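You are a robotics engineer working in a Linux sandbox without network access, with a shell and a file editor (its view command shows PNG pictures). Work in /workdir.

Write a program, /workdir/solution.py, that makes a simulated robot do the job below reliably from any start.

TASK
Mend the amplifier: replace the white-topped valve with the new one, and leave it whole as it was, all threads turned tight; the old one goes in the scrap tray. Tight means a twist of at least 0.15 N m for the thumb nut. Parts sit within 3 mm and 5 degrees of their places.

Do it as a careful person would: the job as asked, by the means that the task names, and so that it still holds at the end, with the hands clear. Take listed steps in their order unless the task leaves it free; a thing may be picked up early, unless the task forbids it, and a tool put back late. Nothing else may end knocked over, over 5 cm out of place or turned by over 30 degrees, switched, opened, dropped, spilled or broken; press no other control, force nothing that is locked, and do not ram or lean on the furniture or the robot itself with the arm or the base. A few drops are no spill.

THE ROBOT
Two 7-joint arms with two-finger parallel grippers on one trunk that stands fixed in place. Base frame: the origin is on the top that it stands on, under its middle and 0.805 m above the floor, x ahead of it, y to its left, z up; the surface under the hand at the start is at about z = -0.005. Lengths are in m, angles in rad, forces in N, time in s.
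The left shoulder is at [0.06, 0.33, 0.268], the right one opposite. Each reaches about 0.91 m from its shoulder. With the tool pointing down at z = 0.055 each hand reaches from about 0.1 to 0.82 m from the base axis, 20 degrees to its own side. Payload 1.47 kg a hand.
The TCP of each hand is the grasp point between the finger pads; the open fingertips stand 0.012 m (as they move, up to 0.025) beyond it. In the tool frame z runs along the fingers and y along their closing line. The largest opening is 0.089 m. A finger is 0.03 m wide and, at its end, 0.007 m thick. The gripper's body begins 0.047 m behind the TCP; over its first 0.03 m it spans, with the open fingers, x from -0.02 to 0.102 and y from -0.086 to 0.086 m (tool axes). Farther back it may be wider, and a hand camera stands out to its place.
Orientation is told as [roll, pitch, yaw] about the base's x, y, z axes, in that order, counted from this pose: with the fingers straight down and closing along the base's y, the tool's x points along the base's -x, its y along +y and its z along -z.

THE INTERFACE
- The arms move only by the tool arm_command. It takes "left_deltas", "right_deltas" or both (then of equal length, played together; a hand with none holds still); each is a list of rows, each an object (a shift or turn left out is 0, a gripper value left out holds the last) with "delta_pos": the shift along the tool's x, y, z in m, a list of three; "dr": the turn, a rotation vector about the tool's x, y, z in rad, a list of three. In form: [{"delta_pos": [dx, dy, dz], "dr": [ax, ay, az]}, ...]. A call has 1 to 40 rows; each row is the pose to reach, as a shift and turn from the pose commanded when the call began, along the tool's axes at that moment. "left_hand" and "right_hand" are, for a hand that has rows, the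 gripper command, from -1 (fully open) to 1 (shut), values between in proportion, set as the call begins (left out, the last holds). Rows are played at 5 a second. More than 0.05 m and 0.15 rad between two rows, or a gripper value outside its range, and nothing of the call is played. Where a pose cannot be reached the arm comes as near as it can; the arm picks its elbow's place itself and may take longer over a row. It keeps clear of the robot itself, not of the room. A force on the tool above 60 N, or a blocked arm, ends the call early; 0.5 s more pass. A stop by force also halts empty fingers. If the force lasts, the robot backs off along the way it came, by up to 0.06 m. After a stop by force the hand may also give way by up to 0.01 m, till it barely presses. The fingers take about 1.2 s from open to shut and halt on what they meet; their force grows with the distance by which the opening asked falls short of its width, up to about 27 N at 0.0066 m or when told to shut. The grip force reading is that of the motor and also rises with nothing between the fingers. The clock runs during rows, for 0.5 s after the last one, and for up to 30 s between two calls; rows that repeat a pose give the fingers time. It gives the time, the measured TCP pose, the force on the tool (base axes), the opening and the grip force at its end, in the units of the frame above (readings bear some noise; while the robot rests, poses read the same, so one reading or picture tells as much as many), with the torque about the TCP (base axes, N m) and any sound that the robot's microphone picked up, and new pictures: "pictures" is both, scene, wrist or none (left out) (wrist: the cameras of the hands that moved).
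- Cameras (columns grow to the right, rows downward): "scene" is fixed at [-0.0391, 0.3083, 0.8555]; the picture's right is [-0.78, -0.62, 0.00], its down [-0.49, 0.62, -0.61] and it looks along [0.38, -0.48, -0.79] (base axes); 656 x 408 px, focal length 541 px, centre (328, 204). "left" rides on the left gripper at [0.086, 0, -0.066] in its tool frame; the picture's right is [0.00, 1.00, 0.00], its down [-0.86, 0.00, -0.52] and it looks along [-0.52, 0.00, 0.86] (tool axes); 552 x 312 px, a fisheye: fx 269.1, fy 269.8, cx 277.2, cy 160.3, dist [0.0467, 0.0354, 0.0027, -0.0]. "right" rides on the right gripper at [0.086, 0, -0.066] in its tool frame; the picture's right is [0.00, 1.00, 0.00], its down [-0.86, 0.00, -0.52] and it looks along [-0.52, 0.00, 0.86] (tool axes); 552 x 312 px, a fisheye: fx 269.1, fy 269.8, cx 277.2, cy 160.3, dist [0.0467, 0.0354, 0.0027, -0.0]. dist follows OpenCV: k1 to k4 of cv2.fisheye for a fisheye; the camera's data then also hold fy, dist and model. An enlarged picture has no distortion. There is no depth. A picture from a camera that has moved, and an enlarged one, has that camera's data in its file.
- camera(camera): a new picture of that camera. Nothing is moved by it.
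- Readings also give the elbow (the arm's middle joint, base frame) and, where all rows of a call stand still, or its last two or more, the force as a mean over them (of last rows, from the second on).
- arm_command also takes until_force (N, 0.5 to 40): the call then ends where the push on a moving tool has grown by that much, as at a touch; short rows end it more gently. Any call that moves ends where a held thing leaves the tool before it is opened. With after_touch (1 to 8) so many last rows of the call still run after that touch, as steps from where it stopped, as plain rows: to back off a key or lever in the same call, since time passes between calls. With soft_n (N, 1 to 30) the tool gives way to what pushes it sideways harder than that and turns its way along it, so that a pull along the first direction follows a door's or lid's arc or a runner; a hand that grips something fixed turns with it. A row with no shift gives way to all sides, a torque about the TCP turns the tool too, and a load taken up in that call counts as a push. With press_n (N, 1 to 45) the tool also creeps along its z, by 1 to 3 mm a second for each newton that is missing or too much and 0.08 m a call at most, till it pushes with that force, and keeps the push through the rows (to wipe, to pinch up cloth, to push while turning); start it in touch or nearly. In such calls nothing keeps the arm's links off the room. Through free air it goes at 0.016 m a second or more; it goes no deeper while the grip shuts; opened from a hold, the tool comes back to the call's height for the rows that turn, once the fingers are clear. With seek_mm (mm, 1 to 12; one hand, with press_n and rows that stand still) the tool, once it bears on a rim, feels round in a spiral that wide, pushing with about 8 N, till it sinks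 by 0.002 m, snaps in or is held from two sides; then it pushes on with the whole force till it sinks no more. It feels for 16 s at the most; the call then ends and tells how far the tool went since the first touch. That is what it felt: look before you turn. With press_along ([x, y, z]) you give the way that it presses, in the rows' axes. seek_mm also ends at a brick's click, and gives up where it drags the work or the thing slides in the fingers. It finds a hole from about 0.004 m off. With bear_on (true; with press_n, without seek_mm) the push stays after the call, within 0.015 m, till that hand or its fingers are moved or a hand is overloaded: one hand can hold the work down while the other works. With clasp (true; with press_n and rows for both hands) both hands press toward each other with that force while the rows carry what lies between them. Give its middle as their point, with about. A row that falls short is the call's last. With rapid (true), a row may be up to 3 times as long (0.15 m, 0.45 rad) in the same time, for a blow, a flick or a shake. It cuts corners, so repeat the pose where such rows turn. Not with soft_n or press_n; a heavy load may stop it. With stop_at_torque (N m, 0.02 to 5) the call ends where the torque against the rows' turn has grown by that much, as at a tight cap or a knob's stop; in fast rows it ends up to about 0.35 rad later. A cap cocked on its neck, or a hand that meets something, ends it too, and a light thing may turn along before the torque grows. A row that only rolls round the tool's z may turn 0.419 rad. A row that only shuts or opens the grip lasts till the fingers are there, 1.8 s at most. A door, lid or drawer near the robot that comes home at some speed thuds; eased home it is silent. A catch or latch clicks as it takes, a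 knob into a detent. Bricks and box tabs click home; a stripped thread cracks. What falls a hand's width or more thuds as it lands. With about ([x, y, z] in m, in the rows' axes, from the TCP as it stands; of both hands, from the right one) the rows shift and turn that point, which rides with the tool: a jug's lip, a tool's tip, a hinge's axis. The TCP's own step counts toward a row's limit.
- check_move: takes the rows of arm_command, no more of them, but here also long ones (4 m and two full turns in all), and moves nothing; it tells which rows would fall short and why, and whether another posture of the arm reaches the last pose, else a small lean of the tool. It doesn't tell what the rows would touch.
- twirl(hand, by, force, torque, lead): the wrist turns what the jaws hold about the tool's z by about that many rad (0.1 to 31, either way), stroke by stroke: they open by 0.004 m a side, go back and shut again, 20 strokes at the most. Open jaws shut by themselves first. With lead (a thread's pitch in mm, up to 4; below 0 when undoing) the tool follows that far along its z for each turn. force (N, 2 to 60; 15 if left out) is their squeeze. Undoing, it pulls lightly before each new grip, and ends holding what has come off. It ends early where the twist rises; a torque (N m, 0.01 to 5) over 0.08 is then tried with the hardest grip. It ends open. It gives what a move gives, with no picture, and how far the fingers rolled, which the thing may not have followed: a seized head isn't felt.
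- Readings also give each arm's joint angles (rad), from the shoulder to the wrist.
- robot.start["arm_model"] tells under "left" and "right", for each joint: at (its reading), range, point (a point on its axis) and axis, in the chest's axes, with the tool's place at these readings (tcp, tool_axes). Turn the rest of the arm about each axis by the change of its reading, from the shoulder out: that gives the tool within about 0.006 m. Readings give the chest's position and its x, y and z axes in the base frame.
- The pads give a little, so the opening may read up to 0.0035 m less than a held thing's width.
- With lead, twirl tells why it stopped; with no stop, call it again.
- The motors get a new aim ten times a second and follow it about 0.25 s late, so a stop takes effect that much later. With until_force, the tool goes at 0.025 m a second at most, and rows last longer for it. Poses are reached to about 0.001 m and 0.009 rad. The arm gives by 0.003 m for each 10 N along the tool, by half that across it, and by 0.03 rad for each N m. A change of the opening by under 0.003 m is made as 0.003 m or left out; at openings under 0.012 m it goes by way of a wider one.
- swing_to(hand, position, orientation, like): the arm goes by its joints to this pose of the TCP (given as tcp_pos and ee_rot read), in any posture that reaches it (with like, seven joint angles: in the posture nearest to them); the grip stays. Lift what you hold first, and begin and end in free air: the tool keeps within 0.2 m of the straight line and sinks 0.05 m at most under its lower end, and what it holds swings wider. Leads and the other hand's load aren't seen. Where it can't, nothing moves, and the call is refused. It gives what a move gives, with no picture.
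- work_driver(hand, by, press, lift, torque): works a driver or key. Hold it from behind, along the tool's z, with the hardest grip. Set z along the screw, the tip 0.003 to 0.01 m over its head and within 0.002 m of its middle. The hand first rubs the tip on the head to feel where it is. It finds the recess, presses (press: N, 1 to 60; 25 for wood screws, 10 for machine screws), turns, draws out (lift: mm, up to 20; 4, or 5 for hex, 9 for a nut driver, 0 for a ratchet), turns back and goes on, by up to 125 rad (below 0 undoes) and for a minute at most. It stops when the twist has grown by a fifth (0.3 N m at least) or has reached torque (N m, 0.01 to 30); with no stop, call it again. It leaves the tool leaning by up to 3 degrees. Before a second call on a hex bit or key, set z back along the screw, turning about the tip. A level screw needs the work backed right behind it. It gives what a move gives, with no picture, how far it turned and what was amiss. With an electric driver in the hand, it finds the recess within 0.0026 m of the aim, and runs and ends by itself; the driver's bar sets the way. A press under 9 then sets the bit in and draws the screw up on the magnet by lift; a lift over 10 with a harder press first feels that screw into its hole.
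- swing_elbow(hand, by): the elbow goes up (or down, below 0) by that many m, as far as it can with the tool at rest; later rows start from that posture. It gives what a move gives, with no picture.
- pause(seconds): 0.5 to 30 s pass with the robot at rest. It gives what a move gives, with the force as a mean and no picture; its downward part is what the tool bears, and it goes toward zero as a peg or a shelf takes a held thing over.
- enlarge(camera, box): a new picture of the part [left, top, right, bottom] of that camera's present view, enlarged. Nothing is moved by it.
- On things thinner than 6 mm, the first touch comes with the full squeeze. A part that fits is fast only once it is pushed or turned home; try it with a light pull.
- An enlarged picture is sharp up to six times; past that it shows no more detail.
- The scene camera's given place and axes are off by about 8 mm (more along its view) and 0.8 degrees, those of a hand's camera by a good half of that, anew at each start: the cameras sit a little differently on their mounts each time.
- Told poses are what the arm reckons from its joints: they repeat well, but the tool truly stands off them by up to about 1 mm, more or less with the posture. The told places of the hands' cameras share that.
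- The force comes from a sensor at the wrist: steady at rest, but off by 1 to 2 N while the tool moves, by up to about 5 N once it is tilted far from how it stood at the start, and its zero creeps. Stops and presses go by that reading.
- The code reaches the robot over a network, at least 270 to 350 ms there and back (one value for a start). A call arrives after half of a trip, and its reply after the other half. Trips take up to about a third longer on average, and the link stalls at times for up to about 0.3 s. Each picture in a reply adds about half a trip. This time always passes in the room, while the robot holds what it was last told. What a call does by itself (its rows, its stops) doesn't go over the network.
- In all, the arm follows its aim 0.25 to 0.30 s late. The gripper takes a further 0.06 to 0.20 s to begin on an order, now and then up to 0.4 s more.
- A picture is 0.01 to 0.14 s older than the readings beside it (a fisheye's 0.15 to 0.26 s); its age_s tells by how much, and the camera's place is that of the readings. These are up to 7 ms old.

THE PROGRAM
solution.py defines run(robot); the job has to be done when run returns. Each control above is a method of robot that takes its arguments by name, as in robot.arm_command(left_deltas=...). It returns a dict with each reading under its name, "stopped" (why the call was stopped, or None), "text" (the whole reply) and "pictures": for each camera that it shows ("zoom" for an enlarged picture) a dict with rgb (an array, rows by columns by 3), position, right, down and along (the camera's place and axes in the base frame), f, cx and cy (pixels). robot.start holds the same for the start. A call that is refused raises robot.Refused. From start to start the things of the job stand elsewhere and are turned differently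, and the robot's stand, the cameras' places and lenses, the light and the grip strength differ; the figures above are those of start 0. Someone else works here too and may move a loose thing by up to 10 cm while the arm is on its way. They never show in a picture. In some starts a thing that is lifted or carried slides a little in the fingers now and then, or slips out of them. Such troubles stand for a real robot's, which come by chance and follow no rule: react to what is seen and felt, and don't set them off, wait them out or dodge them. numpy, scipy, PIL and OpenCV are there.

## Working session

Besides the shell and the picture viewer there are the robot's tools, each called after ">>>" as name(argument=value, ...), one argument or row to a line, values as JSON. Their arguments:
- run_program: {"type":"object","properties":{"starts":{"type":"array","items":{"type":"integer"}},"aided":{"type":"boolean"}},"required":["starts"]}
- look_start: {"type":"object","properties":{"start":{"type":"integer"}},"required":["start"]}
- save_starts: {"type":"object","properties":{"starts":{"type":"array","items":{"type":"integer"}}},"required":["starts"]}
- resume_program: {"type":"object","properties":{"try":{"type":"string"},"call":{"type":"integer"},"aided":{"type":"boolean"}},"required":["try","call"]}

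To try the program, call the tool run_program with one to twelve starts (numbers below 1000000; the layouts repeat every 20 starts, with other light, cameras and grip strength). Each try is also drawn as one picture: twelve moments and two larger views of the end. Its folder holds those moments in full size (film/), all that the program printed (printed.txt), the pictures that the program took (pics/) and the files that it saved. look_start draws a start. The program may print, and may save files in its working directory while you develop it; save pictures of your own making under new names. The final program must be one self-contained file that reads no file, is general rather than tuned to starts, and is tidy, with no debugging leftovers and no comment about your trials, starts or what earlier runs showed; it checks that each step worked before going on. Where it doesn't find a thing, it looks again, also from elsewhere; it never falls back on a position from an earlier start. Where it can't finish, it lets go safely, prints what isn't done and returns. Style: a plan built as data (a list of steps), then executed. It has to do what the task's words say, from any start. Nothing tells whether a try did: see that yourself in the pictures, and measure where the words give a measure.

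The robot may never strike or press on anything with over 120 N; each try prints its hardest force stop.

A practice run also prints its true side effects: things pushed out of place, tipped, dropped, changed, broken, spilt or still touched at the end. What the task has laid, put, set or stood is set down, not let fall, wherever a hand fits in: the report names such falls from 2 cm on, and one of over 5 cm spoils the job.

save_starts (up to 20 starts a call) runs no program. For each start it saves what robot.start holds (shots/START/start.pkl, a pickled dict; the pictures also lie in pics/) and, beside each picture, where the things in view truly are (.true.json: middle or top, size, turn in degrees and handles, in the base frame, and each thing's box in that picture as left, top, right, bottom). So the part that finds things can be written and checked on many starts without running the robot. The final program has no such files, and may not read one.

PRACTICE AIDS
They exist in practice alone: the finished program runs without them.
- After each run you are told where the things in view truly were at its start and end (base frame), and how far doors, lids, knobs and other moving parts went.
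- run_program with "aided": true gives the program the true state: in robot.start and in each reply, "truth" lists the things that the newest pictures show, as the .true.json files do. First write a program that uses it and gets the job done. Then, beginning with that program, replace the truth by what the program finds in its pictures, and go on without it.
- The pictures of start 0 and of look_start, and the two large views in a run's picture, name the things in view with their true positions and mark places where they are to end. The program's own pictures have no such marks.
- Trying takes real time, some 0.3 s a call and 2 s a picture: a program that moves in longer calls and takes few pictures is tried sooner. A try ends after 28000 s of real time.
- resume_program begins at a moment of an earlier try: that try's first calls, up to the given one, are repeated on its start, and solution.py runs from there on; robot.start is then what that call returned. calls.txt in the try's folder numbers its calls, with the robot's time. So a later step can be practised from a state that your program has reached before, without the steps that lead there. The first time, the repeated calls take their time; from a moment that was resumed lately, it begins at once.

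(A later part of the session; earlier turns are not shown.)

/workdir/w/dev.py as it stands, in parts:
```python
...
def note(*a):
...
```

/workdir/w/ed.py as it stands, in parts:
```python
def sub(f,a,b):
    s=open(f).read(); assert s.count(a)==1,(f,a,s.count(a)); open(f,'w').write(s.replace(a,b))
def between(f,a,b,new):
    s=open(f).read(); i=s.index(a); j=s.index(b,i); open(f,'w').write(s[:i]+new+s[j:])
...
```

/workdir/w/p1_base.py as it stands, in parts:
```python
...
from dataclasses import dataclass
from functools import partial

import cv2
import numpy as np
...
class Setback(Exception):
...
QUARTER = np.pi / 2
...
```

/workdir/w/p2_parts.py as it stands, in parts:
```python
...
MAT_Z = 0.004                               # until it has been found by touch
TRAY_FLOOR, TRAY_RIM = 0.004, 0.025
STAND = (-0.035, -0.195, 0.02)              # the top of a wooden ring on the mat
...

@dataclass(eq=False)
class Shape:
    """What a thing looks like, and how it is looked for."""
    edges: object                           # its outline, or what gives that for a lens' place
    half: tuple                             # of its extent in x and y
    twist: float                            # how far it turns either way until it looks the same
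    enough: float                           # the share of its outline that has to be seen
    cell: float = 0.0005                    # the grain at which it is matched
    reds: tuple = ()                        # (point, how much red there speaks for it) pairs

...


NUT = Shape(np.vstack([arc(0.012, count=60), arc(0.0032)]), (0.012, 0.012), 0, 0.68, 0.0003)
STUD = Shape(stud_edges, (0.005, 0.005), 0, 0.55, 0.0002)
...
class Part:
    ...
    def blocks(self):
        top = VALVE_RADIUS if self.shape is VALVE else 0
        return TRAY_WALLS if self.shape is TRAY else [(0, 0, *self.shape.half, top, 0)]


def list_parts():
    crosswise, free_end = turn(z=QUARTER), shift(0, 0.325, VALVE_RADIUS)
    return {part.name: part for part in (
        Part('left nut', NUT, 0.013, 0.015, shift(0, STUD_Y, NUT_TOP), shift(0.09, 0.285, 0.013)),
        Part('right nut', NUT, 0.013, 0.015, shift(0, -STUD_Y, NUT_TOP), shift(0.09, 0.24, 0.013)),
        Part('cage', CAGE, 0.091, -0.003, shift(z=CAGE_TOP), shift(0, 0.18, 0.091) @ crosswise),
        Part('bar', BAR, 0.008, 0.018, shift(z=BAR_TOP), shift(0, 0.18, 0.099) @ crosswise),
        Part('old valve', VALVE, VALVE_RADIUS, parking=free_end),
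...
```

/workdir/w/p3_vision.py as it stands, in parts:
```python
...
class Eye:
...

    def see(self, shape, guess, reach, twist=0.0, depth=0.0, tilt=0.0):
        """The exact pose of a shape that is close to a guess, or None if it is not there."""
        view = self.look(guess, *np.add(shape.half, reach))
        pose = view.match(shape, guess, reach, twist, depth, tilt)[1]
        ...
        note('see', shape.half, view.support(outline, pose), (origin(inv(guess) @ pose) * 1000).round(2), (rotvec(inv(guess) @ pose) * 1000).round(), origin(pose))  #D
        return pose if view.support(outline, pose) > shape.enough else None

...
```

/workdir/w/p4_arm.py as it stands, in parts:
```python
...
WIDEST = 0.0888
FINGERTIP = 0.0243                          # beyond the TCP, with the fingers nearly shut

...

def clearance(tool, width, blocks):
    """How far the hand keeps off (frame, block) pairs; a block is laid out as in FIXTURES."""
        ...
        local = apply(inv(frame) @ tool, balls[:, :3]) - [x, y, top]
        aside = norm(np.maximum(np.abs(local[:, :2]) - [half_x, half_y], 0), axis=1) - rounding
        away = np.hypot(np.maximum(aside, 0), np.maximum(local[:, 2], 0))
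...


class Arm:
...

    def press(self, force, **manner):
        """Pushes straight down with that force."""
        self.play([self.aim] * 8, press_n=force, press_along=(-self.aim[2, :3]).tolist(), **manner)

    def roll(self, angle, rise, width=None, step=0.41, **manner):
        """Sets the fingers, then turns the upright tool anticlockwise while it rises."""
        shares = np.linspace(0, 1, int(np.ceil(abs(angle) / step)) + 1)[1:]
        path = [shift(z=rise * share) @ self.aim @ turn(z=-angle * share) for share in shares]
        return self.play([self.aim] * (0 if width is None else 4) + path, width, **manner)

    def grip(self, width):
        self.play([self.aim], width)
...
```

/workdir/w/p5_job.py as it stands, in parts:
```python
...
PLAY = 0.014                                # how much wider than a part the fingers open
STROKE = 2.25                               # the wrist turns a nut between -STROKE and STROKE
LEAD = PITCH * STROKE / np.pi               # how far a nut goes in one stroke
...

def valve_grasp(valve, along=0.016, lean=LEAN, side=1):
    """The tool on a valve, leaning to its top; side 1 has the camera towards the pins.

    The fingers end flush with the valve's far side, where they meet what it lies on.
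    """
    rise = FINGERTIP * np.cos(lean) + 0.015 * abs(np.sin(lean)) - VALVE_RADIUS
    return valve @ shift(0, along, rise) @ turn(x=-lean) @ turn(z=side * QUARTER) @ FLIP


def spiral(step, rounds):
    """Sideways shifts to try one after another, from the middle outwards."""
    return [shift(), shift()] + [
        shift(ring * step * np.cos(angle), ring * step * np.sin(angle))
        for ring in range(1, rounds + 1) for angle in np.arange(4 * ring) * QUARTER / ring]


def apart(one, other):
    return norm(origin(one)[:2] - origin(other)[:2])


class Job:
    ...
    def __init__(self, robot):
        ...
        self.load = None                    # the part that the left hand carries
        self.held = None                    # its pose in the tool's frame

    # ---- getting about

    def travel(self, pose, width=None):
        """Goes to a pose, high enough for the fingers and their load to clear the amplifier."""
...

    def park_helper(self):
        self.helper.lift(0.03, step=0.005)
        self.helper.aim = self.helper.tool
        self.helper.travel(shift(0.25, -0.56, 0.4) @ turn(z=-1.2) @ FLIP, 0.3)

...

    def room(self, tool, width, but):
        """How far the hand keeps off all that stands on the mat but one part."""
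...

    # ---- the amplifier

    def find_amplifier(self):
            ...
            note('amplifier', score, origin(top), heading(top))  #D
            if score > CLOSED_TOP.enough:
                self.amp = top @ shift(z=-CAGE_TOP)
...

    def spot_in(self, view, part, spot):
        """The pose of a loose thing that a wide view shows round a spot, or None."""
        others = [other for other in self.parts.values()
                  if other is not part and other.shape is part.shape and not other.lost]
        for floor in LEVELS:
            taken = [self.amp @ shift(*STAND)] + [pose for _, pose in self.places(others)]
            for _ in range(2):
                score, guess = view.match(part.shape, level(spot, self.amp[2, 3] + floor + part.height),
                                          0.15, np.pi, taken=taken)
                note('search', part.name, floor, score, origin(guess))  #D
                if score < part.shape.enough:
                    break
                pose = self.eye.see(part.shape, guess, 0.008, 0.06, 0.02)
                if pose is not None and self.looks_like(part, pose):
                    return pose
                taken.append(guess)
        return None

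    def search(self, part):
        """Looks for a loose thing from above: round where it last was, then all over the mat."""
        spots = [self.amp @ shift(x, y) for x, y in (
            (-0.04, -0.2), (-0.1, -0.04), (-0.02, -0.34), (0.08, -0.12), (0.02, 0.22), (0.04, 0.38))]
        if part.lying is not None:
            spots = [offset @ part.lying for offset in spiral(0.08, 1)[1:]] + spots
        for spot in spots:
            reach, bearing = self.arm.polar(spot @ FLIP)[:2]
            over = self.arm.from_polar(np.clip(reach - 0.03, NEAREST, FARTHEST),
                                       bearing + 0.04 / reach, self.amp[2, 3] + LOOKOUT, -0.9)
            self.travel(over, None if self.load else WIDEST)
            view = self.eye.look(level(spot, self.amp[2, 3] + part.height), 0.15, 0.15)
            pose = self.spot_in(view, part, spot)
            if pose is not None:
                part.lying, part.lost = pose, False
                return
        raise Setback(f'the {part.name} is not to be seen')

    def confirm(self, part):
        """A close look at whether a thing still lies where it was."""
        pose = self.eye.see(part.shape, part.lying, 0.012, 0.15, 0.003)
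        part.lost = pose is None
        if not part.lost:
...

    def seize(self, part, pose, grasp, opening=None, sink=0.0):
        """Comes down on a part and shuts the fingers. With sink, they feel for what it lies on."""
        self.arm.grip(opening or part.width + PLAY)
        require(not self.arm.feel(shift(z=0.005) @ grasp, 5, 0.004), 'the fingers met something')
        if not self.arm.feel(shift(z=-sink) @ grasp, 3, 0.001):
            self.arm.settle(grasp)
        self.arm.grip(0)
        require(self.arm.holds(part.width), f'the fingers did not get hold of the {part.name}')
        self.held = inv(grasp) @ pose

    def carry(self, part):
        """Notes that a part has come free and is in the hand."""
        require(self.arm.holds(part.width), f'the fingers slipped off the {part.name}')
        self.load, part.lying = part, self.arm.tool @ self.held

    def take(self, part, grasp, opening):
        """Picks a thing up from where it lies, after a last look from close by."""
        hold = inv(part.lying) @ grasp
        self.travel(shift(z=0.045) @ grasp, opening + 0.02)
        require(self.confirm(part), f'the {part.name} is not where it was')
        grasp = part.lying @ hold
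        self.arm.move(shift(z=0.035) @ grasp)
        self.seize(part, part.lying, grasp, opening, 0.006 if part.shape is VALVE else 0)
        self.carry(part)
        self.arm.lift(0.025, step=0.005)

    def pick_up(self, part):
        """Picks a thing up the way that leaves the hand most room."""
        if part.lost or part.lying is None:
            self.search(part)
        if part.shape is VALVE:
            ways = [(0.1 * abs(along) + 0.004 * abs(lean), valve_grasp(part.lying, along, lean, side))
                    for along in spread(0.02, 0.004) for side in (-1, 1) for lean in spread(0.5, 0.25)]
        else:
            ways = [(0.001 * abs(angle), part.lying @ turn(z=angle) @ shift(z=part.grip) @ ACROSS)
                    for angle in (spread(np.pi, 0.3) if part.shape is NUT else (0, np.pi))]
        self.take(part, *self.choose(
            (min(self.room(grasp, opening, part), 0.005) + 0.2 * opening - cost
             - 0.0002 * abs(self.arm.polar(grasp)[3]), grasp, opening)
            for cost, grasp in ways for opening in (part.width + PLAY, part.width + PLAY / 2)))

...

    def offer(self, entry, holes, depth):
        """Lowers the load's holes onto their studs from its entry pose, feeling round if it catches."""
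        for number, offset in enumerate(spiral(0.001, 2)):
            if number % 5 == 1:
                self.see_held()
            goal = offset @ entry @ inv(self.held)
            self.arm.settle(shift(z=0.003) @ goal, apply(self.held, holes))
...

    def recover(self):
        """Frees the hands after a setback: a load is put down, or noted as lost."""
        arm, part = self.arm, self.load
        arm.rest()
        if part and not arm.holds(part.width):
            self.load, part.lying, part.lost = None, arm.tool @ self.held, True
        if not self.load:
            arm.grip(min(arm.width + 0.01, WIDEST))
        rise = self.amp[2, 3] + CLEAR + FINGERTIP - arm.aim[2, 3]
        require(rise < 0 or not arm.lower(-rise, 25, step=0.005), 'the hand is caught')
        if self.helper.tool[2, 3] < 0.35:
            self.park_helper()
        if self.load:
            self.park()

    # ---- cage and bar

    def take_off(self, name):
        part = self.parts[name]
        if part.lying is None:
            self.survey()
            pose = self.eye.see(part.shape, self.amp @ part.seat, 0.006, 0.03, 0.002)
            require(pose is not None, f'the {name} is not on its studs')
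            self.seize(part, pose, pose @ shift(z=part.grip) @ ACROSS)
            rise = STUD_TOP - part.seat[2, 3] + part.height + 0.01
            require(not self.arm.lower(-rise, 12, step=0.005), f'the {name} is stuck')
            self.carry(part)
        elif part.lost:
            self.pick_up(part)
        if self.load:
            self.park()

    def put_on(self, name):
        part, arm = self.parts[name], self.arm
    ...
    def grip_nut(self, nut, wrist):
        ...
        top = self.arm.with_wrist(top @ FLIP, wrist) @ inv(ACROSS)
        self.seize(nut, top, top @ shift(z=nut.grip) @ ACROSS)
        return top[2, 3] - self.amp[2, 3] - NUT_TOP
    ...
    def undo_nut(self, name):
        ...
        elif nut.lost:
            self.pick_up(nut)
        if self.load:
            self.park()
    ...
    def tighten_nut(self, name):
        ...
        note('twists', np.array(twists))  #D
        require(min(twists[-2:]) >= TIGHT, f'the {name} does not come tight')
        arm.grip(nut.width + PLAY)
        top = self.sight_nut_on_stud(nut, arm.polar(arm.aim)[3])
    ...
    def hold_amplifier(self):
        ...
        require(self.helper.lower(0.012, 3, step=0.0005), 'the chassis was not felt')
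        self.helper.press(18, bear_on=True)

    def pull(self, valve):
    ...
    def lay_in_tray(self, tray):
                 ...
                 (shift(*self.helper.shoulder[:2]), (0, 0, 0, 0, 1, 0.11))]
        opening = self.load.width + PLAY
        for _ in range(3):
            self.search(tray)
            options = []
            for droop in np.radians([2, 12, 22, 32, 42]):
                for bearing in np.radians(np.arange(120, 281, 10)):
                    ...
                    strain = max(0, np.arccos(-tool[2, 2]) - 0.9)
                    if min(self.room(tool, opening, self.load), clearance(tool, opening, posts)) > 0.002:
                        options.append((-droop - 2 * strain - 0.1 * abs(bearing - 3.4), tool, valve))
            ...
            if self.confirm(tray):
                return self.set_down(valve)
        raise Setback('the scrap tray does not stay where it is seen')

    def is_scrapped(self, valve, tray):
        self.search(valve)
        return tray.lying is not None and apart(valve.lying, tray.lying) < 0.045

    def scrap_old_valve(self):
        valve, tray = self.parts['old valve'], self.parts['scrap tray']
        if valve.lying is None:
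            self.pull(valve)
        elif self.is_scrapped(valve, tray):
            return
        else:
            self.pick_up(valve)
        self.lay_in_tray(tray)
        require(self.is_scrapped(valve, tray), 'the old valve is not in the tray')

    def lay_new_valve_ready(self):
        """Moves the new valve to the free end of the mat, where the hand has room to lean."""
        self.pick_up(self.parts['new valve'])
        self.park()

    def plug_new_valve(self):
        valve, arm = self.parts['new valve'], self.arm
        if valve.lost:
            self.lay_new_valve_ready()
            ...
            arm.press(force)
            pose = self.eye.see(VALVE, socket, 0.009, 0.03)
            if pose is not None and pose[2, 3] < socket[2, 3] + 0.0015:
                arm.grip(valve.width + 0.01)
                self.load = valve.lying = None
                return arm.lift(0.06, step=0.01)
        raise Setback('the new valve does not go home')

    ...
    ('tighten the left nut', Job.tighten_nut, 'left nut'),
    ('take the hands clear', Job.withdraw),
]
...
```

```bash
cd /workdir/w && cat > e2.py <<'E'
from ed import *
# shapes
sub(P2,"""    enough: float                           # the share of its outline that has to be seen
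""","""    hint: float                             # the share of its outline that is worth a closer look
    proof: float                            # the share that has to be seen from close by
""")
between(P2,"NUT = Shape(","\n\n@dataclass(eq=False)\nclass Part","""NUT = Shape(np.vstack([arc(0.012, count=60), arc(0.0032)]), (0.012, 0.012), 0, 0.6, 0.7, 0.0003)
STUD = Shape(stud_edges, (0.005, 0.005), 0, 0.5, 0.5, 0.0002)
CAGE = Shape(plate_edges(0.027, 0.097, 0.0039), (0.027, 0.097), QUARTER, 0.45, 0.5)
BAR = Shape(plate_edges(0.011, 0.09, 0.0035), (0.011, 0.09), QUARTER, 0.5, 0.68)
VALVE = Shape(valve_edges, (VALVE_RADIUS, 0.036), np.pi, 0.48, 0.68, reds=(
    ((0, np.mean(BAND), VALVE_RADIUS), 0.3), ((0, 0.002, 0.007), -0.15), ((0, -0.027, 0.005), -0.15)))
TRAY = Shape(oblong(0.055, 0.05, 0.012), (0.055, 0.05), QUARTER, 0.45, 0.45)
CLOSED_TOP = Shape(plate_edges(0.027, 0.097, 0.012, NUT_TOP - CAGE_TOP), (0.027, 0.097), 0.5, 0.4, 0.4)
""")
sub(P2,"""        return TRAY_WALLS if self.shape is TRAY else [(0, 0, *self.shape.half, top, 0)]
""","""        return TRAY_WALLS if self.shape is TRAY else [(0, 0, *self.shape.half, top, 0)]

    @property
    def footprint(self):
        \"\"\"What it covers where it lies, as rows of x, y, z and a radius.\"\"\"
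        half_x, half_y = self.shape.half
        return np.array([(0, y, -self.height, half_x) for y in spread(half_y - half_x / 2, half_x)])
""")
# vision
between(P3,"    def see(self, shape","        view = self.look(guess","""    def see(self, shape, guess, reach, twist=0.0, depth=0.0, tilt=0.0, proof=None):
        \"\"\"The exact pose of a shape that is close to a guess, or None if it is not there.\"\"\"
""")
sub(P3,"> shape.enough else None","> (proof or shape.proof) else None")
# arm
between(P4,"def clearance(","        aside = norm(","""def clearance(pose, balls, blocks):
    \"\"\"How far balls at a pose keep off (frame, block) pairs; a block is laid out as in FIXTURES.\"\"\"
    least = np.inf
    for frame, (x, y, half_x, half_y, top, rounding) in blocks:
        local = apply(inv(frame) @ pose, balls[:, :3]) - [x, y, top]
""")
sub(P4,"""    def press(self, force, **manner):
        \"\"\"Pushes straight down with that force.\"\"\"
        self.play([self.aim] * 8, press_n=force, press_along=(-self.aim[2, :3]).tolist(), **manner)
""","""    def press(self, force, **manner):
        \"\"\"Pushes straight down with that force; tells whether it was stopped.\"\"\"
        return self.play([self.aim] * 8, press_n=force, press_along=(-self.aim[2, :3]).tolist(), **manner)

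    def back_off(self, height):
        \"\"\"Rises with care after a push, which leaves the arm's own aim unknown until it is free.\"\"\"
        caught = self.lower(-height, 40, step=0.005)
        self.rest()
        self.aim = self.tool
        return not caught
""")
# job
sub(P5,"if score > CLOSED_TOP.enough:","if score > CLOSED_TOP.hint:")
sub(P5,"""        self.held = None                    # its pose in the tool's frame
""","""        self.held = None                    # its pose in the tool's frame
        self.foiled = []                    # tool poses at which the hand has met something
""")
sub(P5,"""        self.helper.lift(0.03, step=0.005)
        self.helper.aim = self.helper.tool
""","""        self.helper.back_off(0.03)
""")
between(P5,"    def room(self","    # ---- the amplifier","""    def obstacles(self, but):
        \"\"\"All that stands on the mat but one part, as (frame, block) pairs.\"\"\"
        others = self.places(part for part in self.parts.values() if part is not but)
        return ([(self.amp, block) for block in FIXTURES]
                + [(pose, block) for part, pose in others for block in part.blocks])

    def choose(self, options):
        \"\"\"The best of (merit, tool pose, details) options that the arm can come down to.\"\"\"
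        def drawback(option):
            merit, tool = option[:2]
            unlike = [apart(tool, miss) + 0.02 * abs(tool[:3, 0] @ miss[:3, 1]) for miss in self.foiled]
            return 0.02 * np.exp(-np.array(unlike) / 0.01).sum() - merit

        options = sorted((each for each in options if abs(self.arm.polar(each[1])[3]) < 2.4), key=drawback)
        for merit, tool, *details in options[:20] + options[20::len(options) // 60 + 1]:
            if self.arm.can_reach(shift(z=0.2) @ tool, tool):
                note('chose', merit, self.arm.polar(tool))  #D
                return (tool, *details)
        raise Setback('the place is out of reach')

""")
between(P5,"    def spot_in(self","    def confirm(self","""    def spot_in(self, view, part, spot):
        \"\"\"The pose of a loose thing that a wide view shows round a spot, or None.\"\"\"
        shape = part.shape
        others = [other for other in self.parts.values()
                  if other is not part and other.shape is shape and not other.lost]
        for floor in LEVELS:
            taken = [self.amp @ shift(*STAND)] + [pose for _, pose in self.places(others)]
            for _ in range(2):
                score, guess = view.match(shape, level(spot, self.amp[2, 3] + floor + part.height),
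                                          0.15, np.pi, taken=taken)
                note('search', part.name, floor, score, origin(guess))  #D
                if score < shape.hint:
                    break
                closer = self.eye.look(guess, *[max(shape.half) + 0.02] * 2)
                pose = self.eye.see(shape, closer.match(shape, guess, 0.035, np.pi, taken=taken)[1],
                                    0.008, 0.06, 0.02)
                if pose is not None and self.looks_like(part, pose):
                    return pose
                taken.append(guess)
        return None

    def search(self, part):
        \"\"\"Looks for a loose thing from above: round where it last was, then all over the mat.\"\"\"
        spots = [self.amp @ shift(x, y) for x, y in (
            (-0.04, -0.2), (-0.1, -0.04), (-0.02, -0.34), (0.08, -0.12), (0.02, 0.22), (0.04, 0.38))]
        if part.lying is not None:
            spots = [offset @ part.lying for offset in spiral(0.08, 1)[1:]] + spots
        for spot in spots:
            reach, bearing = self.arm.polar(spot @ FLIP)[:2]
            over = self.arm.from_polar(np.clip(reach - 0.03, NEAREST, FARTHEST),
                                       bearing + 0.04 / reach, self.amp[2, 3] + LOOKOUT, -0.9)
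            self.travel(over, None if self.load else WIDEST)
            view = self.eye.look(level(spot, self.amp[2, 3] + part.height), 0.15, 0.15)
            pose = self.spot_in(view, part, spot)
            part.lost = pose is None
            if not part.lost:
                part.lying = pose
                return

    def find(self, part):
        self.search(part)
        require(not part.lost, f'the {part.name} is not to be seen')

    def take_stock(self):
        \"\"\"Looks where the parts that have been taken off lie by now.\"\"\"
        for part in self.parts.values():
            if part.seat is not None and part.lying is not None:
                self.search(part)

""")
between(P5,"    def seize(self","    def offer(self","""    def seize(self, part, pose, grasp, opening=None, sink=0.0):
        \"\"\"Comes down on a part and shuts the fingers. With sink, they feel for what it lies on.\"\"\"
        self.arm.grip(opening or part.width + PLAY)
        part.lost = True
        require(not self.arm.feel(shift(z=0.004) @ grasp, 5, 0.004), 'the fingers met something')
        if self.arm.feel(shift(z=-sink) @ grasp, 3, 0.001):
            self.arm.lift(HOVER)
        else:
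            self.arm.settle(grasp)
        self.arm.grip(0)
        require(self.arm.holds(part.width), f'the fingers did not get hold of the {part.name}')
        self.held = inv(grasp) @ pose

    def carry(self, part):
        \"\"\"Notes that a part has come free and is in the hand.\"\"\"
        require(self.arm.holds(part.width), f'the fingers slipped off the {part.name}')
        self.load, part.lying, part.lost = part, self.arm.tool @ self.held, False

    def take(self, part, grasp, opening):
        \"\"\"Picks a thing up from where it lies, after a last look from close by.\"\"\"
        hold = inv(part.lying) @ grasp
        self.travel(shift(z=0.045) @ grasp, opening + 0.02)
        require(self.confirm(part), f'the {part.name} is not where it was')
        grasp = part.lying @ hold
        self.arm.move(shift(z=0.035) @ grasp)
        self.seize(part, part.lying, grasp, opening, 0.008 if part.shape is VALVE else 0)
        self.carry(part)
        self.arm.lift(0.025, step=0.005)

    def pick_up(self, part):
        \"\"\"Picks a thing up the way that leaves the hand most room.\"\"\"
        if part.lost or part.lying is None:
            self.find(part)
        if part.shape is VALVE:
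            ways = [(0.05 * abs(along) + 0.004 * abs(lean), part.lying,
                     valve_grasp(part.lying, along, lean, side))
                    for along in spread(0.03, 0.005) for side in (-1, 1) for lean in spread(0.5, 0.25)]
        else:
            ways = [(0.03 * abs(lean), pose, top_grasp(part, pose, lean))
                    for pose in alike(part, part.lying) for lean in spread(0.4, 0.2)]
        blocks = self.obstacles(part)
        grasp, part.lying, opening = self.choose(
            (min(clearance(grasp, hand_balls(opening), blocks), 0.005) + 0.2 * opening - cost
             - 0.0002 * abs(self.arm.polar(grasp)[3]), grasp, pose, opening)
            for cost, pose, grasp in ways for opening in (part.width + PLAY, part.width + PLAY / 2))
        self.take(part, grasp, opening)

    def pick_up_straight(self, part):
        \"\"\"Picks a thing up with the hand upright, by way of its waiting place if need be.\"\"\"
        self.pick_up(part)
        if self.held[2, 2] > -0.99:
            self.park()
            self.pick_up(part)

    def set_down(self, pose, doubt=0.008):
        \"\"\"Lowers the load from just over a pose until it bears, and lets go.\"\"\"
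        part, arm = self.load, self.arm
        goal_z = (pose @ inv(self.held))[2, 3]
        require(arm.lower(arm.aim[2, 3] - goal_z + 0.015, 3), f'the {part.name} met nothing to lie on')
        require(arm.holds(part.width), f'the {part.name} slipped out')
        require(arm.tool[2, 3] < goal_z + doubt, f'something is in the way of the {part.name}')
        arm.grip(part.width + PLAY)
        self.load, part.lying = None, pose
        arm.lift(0.04)

    def free_places(self, part):
        \"\"\"Where the load could wait, each place with its merit.\"\"\"
        blocks, hand = self.obstacles(part), hand_balls(part.width + PLAY)
        for x, y in product(spread(0.1, 0.01), spread(0.06, 0.015)):
            spot = shift(x, y) @ part.parking
            pose = self.amp @ spot
            if (spot[0, 3] + part.shape.half[1] / 2 < MAT_CORNER[0] and spot[1, 3] < MAT_CORNER[1]
                    and self.arm.polar(pose @ FLIP)[0] > NEAREST):
                bodies = [(pose, part.footprint), (pose @ inv(self.held), hand)]
                if part.shape is VALVE:
                    bodies.append((valve_grasp(pose), hand))
                yield min(0.008, *(clearance(*body, blocks) for body in bodies)) - 0.05 * np.hypot(x, y), pose

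    def park(self):
        \"\"\"Lays the load down to wait: the bar on the cage, all else on the mat.\"\"\"
        part, cage = self.load, self.parts['cage']
        if part.shape is BAR and cage.lost:
            self.find(cage)
        places = self.free_places(part) if part.shape is not BAR else [
            (-abs(self.arm.polar(pose @ ACROSS)[3]), pose @ shift(z=part.height))
            for pose in alike(cage, cage.lying)]
        tool, pose = self.choose((merit, pose @ inv(self.held), pose) for merit, pose in places)
        self.travel(shift(z=0.03) @ tool)
        require(part.shape is not BAR or self.confirm(cage), 'the cage is not where it was')
        doubt = 0.008 if self.see_held() else 0.03
        self.arm.move(shift(z=0.02) @ pose @ inv(self.held), step=0.005)
        self.set_down(pose, doubt)

    def see_held(self):
        \"\"\"Measures how the load sits in the fingers; tells whether it could be made out.\"\"\"
        part = self.load
        pose = self.eye.see(part.shape, self.arm.tool @ self.held, 0.012, 0.005, 0.008, 0.15, GRIPPED)
        if pose is None:
            return False
        if part.shape in (CAGE, BAR):
            views = [self.eye.view] + [self.eye.look(pose @ shift(y=y), 0.012, 0.012)
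                                       for y in (-STUD_Y, STUD_Y)]
            pose = fit([(view, part.shape.edges) for view in views], pose,
                       [0.005, 0.005, 0.003, 0.05, 0.005, 0.02])
        note('held', part.name, (origin(inv(self.eye.view.tool @ self.held) @ pose) * 1000).round(2), (rotvec(inv(self.eye.view.tool @ self.held) @ pose) * 1000).round())  #D
        self.held = inv(self.eye.view.tool) @ pose
        return True

    def check_hold(self):
        require(self.see_held(), f'the {self.load.name} has moved in the fingers')

""")
sub(P5,"""            if number % 5 == 1:
                self.see_held()
""","""            if number % 5 == 1:
                self.check_hold()
""")
between(P5,"    def recover(self","    # ---- cage and bar","""    def recover(self):
        \"\"\"Frees the hands after a setback: a load is put down, or noted as lost.\"\"\"
        arm = self.arm
        if arm.stopped:
            self.foiled.append(arm.tool)
        arm.rest()
        free_z = self.amp[2, 3] + CLEAR + self.hanging()
        if not (self.load and arm.holds(self.load.width) and arm.back_off(free_z - arm.tool[2, 3])):
            if self.load:
                self.load.lying, self.load.lost, self.load = arm.tool @ self.held, True, None
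            arm.grip(min(arm.width + 0.01, WIDEST))
            require(arm.back_off(free_z - arm.tool[2, 3]), 'the hand is caught')
        if self.helper.tool[2, 3] < 0.35:
            self.park_helper()
        if self.load:
            self.park()

""")
sub(P4,"caught = self.lower(-height, 40, step=0.005)","caught = height > 0 and self.lower(-height, 40, step=0.005)")
between(P5,"    def travel(self","    def park_helper","""    def hanging(self):
        \"\"\"How far the fingers or their load reach under the TCP.\"\"\"
        return {VALVE: 0.055, CAGE: CAGE_TOP - CHASSIS_TOP}.get(self.load and self.load.shape, FINGERTIP)

    def travel(self, pose, width=None):
        \"\"\"Goes to a pose, high enough for the fingers and their load to clear the amplifier.\"\"\"
        near = apart(pose, self.arm.aim) < 0.01 and pose[2, 3] > self.amp[2, 3] + CLEAR
        self.arm.travel(pose, self.amp[2, 3] + (0 if near else CLEAR + self.hanging()), width)

""")
sub(P5,"""        if part.lying is None:
            self.survey()
            pose = self.eye.see(part.shape, self.amp @ part.seat, 0.006, 0.03, 0.002)
            require(pose is not None, f'the {name} is not on its studs')
            self.seize(part, pose, pose @ shift(z=part.grip) @ ACROSS)
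""","""        if part.lying is None:
            self.take_stock()
            self.survey()
            pose = self.eye.see(part.shape, self.amp @ part.seat, 0.006, 0.03, 0.002)
            require(pose is not None, f'the {name} is not on its studs')
            self.seize(part, pose, top_grasp(part, pose))
""")
sub(P5,"""        self.pick_up(part)
        clear = self.amp @ shift(z=CLEAR + part.height)
        self.travel(clear @ inv(self.held))
        self.see_held()
""","""        self.pick_up_straight(part)
        clear = self.amp @ shift(z=CLEAR + part.height)
        self.travel(clear @ inv(self.held))
        self.check_hold()
""")
sub(P5,"self.seize(nut, top, top @ shift(z=nut.grip) @ ACROSS)","self.seize(nut, top, top_grasp(nut, top))\n        nut.lost = False")
sub(P5,"""        self.pick_up(nut)
        entry =""","""        self.pick_up_straight(nut)
        entry =""")
sub(P5,"""        self.see_held()
        self.offer(stud""","""        self.check_hold()
        self.offer(stud""")
sub(P5,"""        require(min(twists[-2:]) >= TIGHT, f'the {name} does not come tight')
""","""        require(sorted(twists)[-2] >= 0.8 * TIGHT, f'the {name} does not come tight')
""")
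sub(P5,"""        self.helper.press(18, bear_on=True)
""","""        require(not all(self.helper.press(force, bear_on=True) for force in (18, 14, 10)),
                'the right hand does not bear on the chassis')
""")
sub(P5,"""        opening = self.load.width + PLAY
        for _ in range(3):
            self.search(tray)
            options = []
""","""        hand = hand_balls(self.load.width + PLAY)
        for _ in range(3):
            if tray.lost:
                self.find(tray)
            options, blocks = [], self.obstacles(self.load) + posts
""")
sub(P5,"if min(self.room(tool, opening, self.load), clearance(tool, opening, posts)) > 0.002:","if clearance(tool, hand, blocks) > 0.002:")
sub(P5,"return self.set_down(valve)","return self.set_down(valve, 0.025)")
between(P5,"    def is_scrapped(self","    def plug_new_valve","""    def is_scrapped(self, valve, tray):
        self.find(valve)
        return apart(valve.lying, tray.lying) < 0.045

    def scrap_old_valve(self):
        valve, tray = self.parts['old valve'], self.parts['scrap tray']
        self.find(tray)
        if valve.lying is None:
            self.pull(valve)
        elif self.is_scrapped(valve, tray):
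            return
        else:
            self.pick_up(valve)
        self.lay_in_tray(tray)
        require(self.is_scrapped(valve, tray), 'the old valve is not in the tray')

    def lay_new_valve_ready(self):
        \"\"\"Moves the new valve to the free end of the mat, where the hand has room to lean.\"\"\"
        self.take_stock()
        self.pick_up(self.parts['new valve'])
        self.park()

""")
sub(P5,"""        self.see_held()
        arm.settle(over""","""        self.check_hold()
        arm.settle(over""")
sub(P5,"pose = self.eye.see(VALVE, socket, 0.009, 0.03)","pose = self.eye.see(VALVE, socket, 0.009, 0.03, proof=GRIPPED)")
sub(P5,"""                arm.grip(valve.width + 0.01)
                self.load = valve.lying = None
                return arm.lift(0.06, step=0.01)
""","""                arm.lift(force * GIVE)
                arm.grip(valve.width + 0.01)
                self.load = valve.lying = None
                return arm.back_off(0.06)
""")
sub(P4,"FINGERTIP = 0.0243 ","GIVE = 0.00025                              # m for each newton that the arm pushes with, at the least\nFINGERTIP = 0.0243 ")
sub(P5,"""    ('take the hands clear', Job.withdraw),""","""    ('see that the old valve is still in the tray', Job.scrap_old_valve),
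    ('take the hands clear', Job.withdraw),""")
sub(P5,"""STROKE = 2.25 ""","""HOVER = 0.0015                              # of the fingers over what a valve lies on
GRIPPED = 0.48                              # the share of an outline that shows between the fingers
STROKE = 2.25 """)
between(P5,"def valve_grasp(","def spiral(","""def valve_grasp(valve, along=0.016, lean=LEAN, side=1):
    \"\"\"The tool on a valve, leaning to its top; side 1 has the camera towards the pins.\"\"\"
    rise = FINGERTIP * np.cos(lean) + 0.015 * abs(np.sin(lean)) - VALVE_RADIUS + HOVER
    return valve @ shift(0, along, rise) @ turn(x=-lean) @ turn(z=side * QUARTER) @ FLIP


def top_grasp(part, pose, lean=0.0):
    \"\"\"The tool on a flat-topped part, leaning about its fingertips.\"\"\"
    tips = shift(z=part.grip - FINGERTIP + 0.013 * abs(lean))
    return pose @ tips @ turn(x=lean) @ shift(z=FINGERTIP) @ ACROSS


def alike(part, pose):
    \"\"\"The poses in which a flat-topped part looks the same.\"\"\"
    count = 20 if part.shape is NUT else 2
    return [pose @ turn(z=2 * np.pi * number / count) for number in range(count)]


""")
sub(P2,"TRAY_FLOOR, TRAY_RIM","MAT_CORNER = (0.1, 0.345)                   # how far back and to the left a thing may be laid\nTRAY_FLOOR, TRAY_RIM")
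sub(P2,"shift(z=BAR_TOP), shift(0, 0.18, 0.099) @ crosswise)","shift(z=BAR_TOP))")
sub(P1,"from functools import partial\n","from functools import partial\nfrom itertools import product\n")
E
python3 e2.py && python3 build.py && grep -n "self.room\|enough" p*.py
```

```text
1332 lines
p4_arm.py:122:        for enough in np.linspace(0.0003, 0.0006, 7):
p4_arm.py:123:            if norm((apply(pose, points) - apply(self.tool, points))[:, :2], axis=1).max() < enough:
p5_job.py:65:        """Goes to a pose, high enough for the fingers and their load to clear the amplifier."""
```

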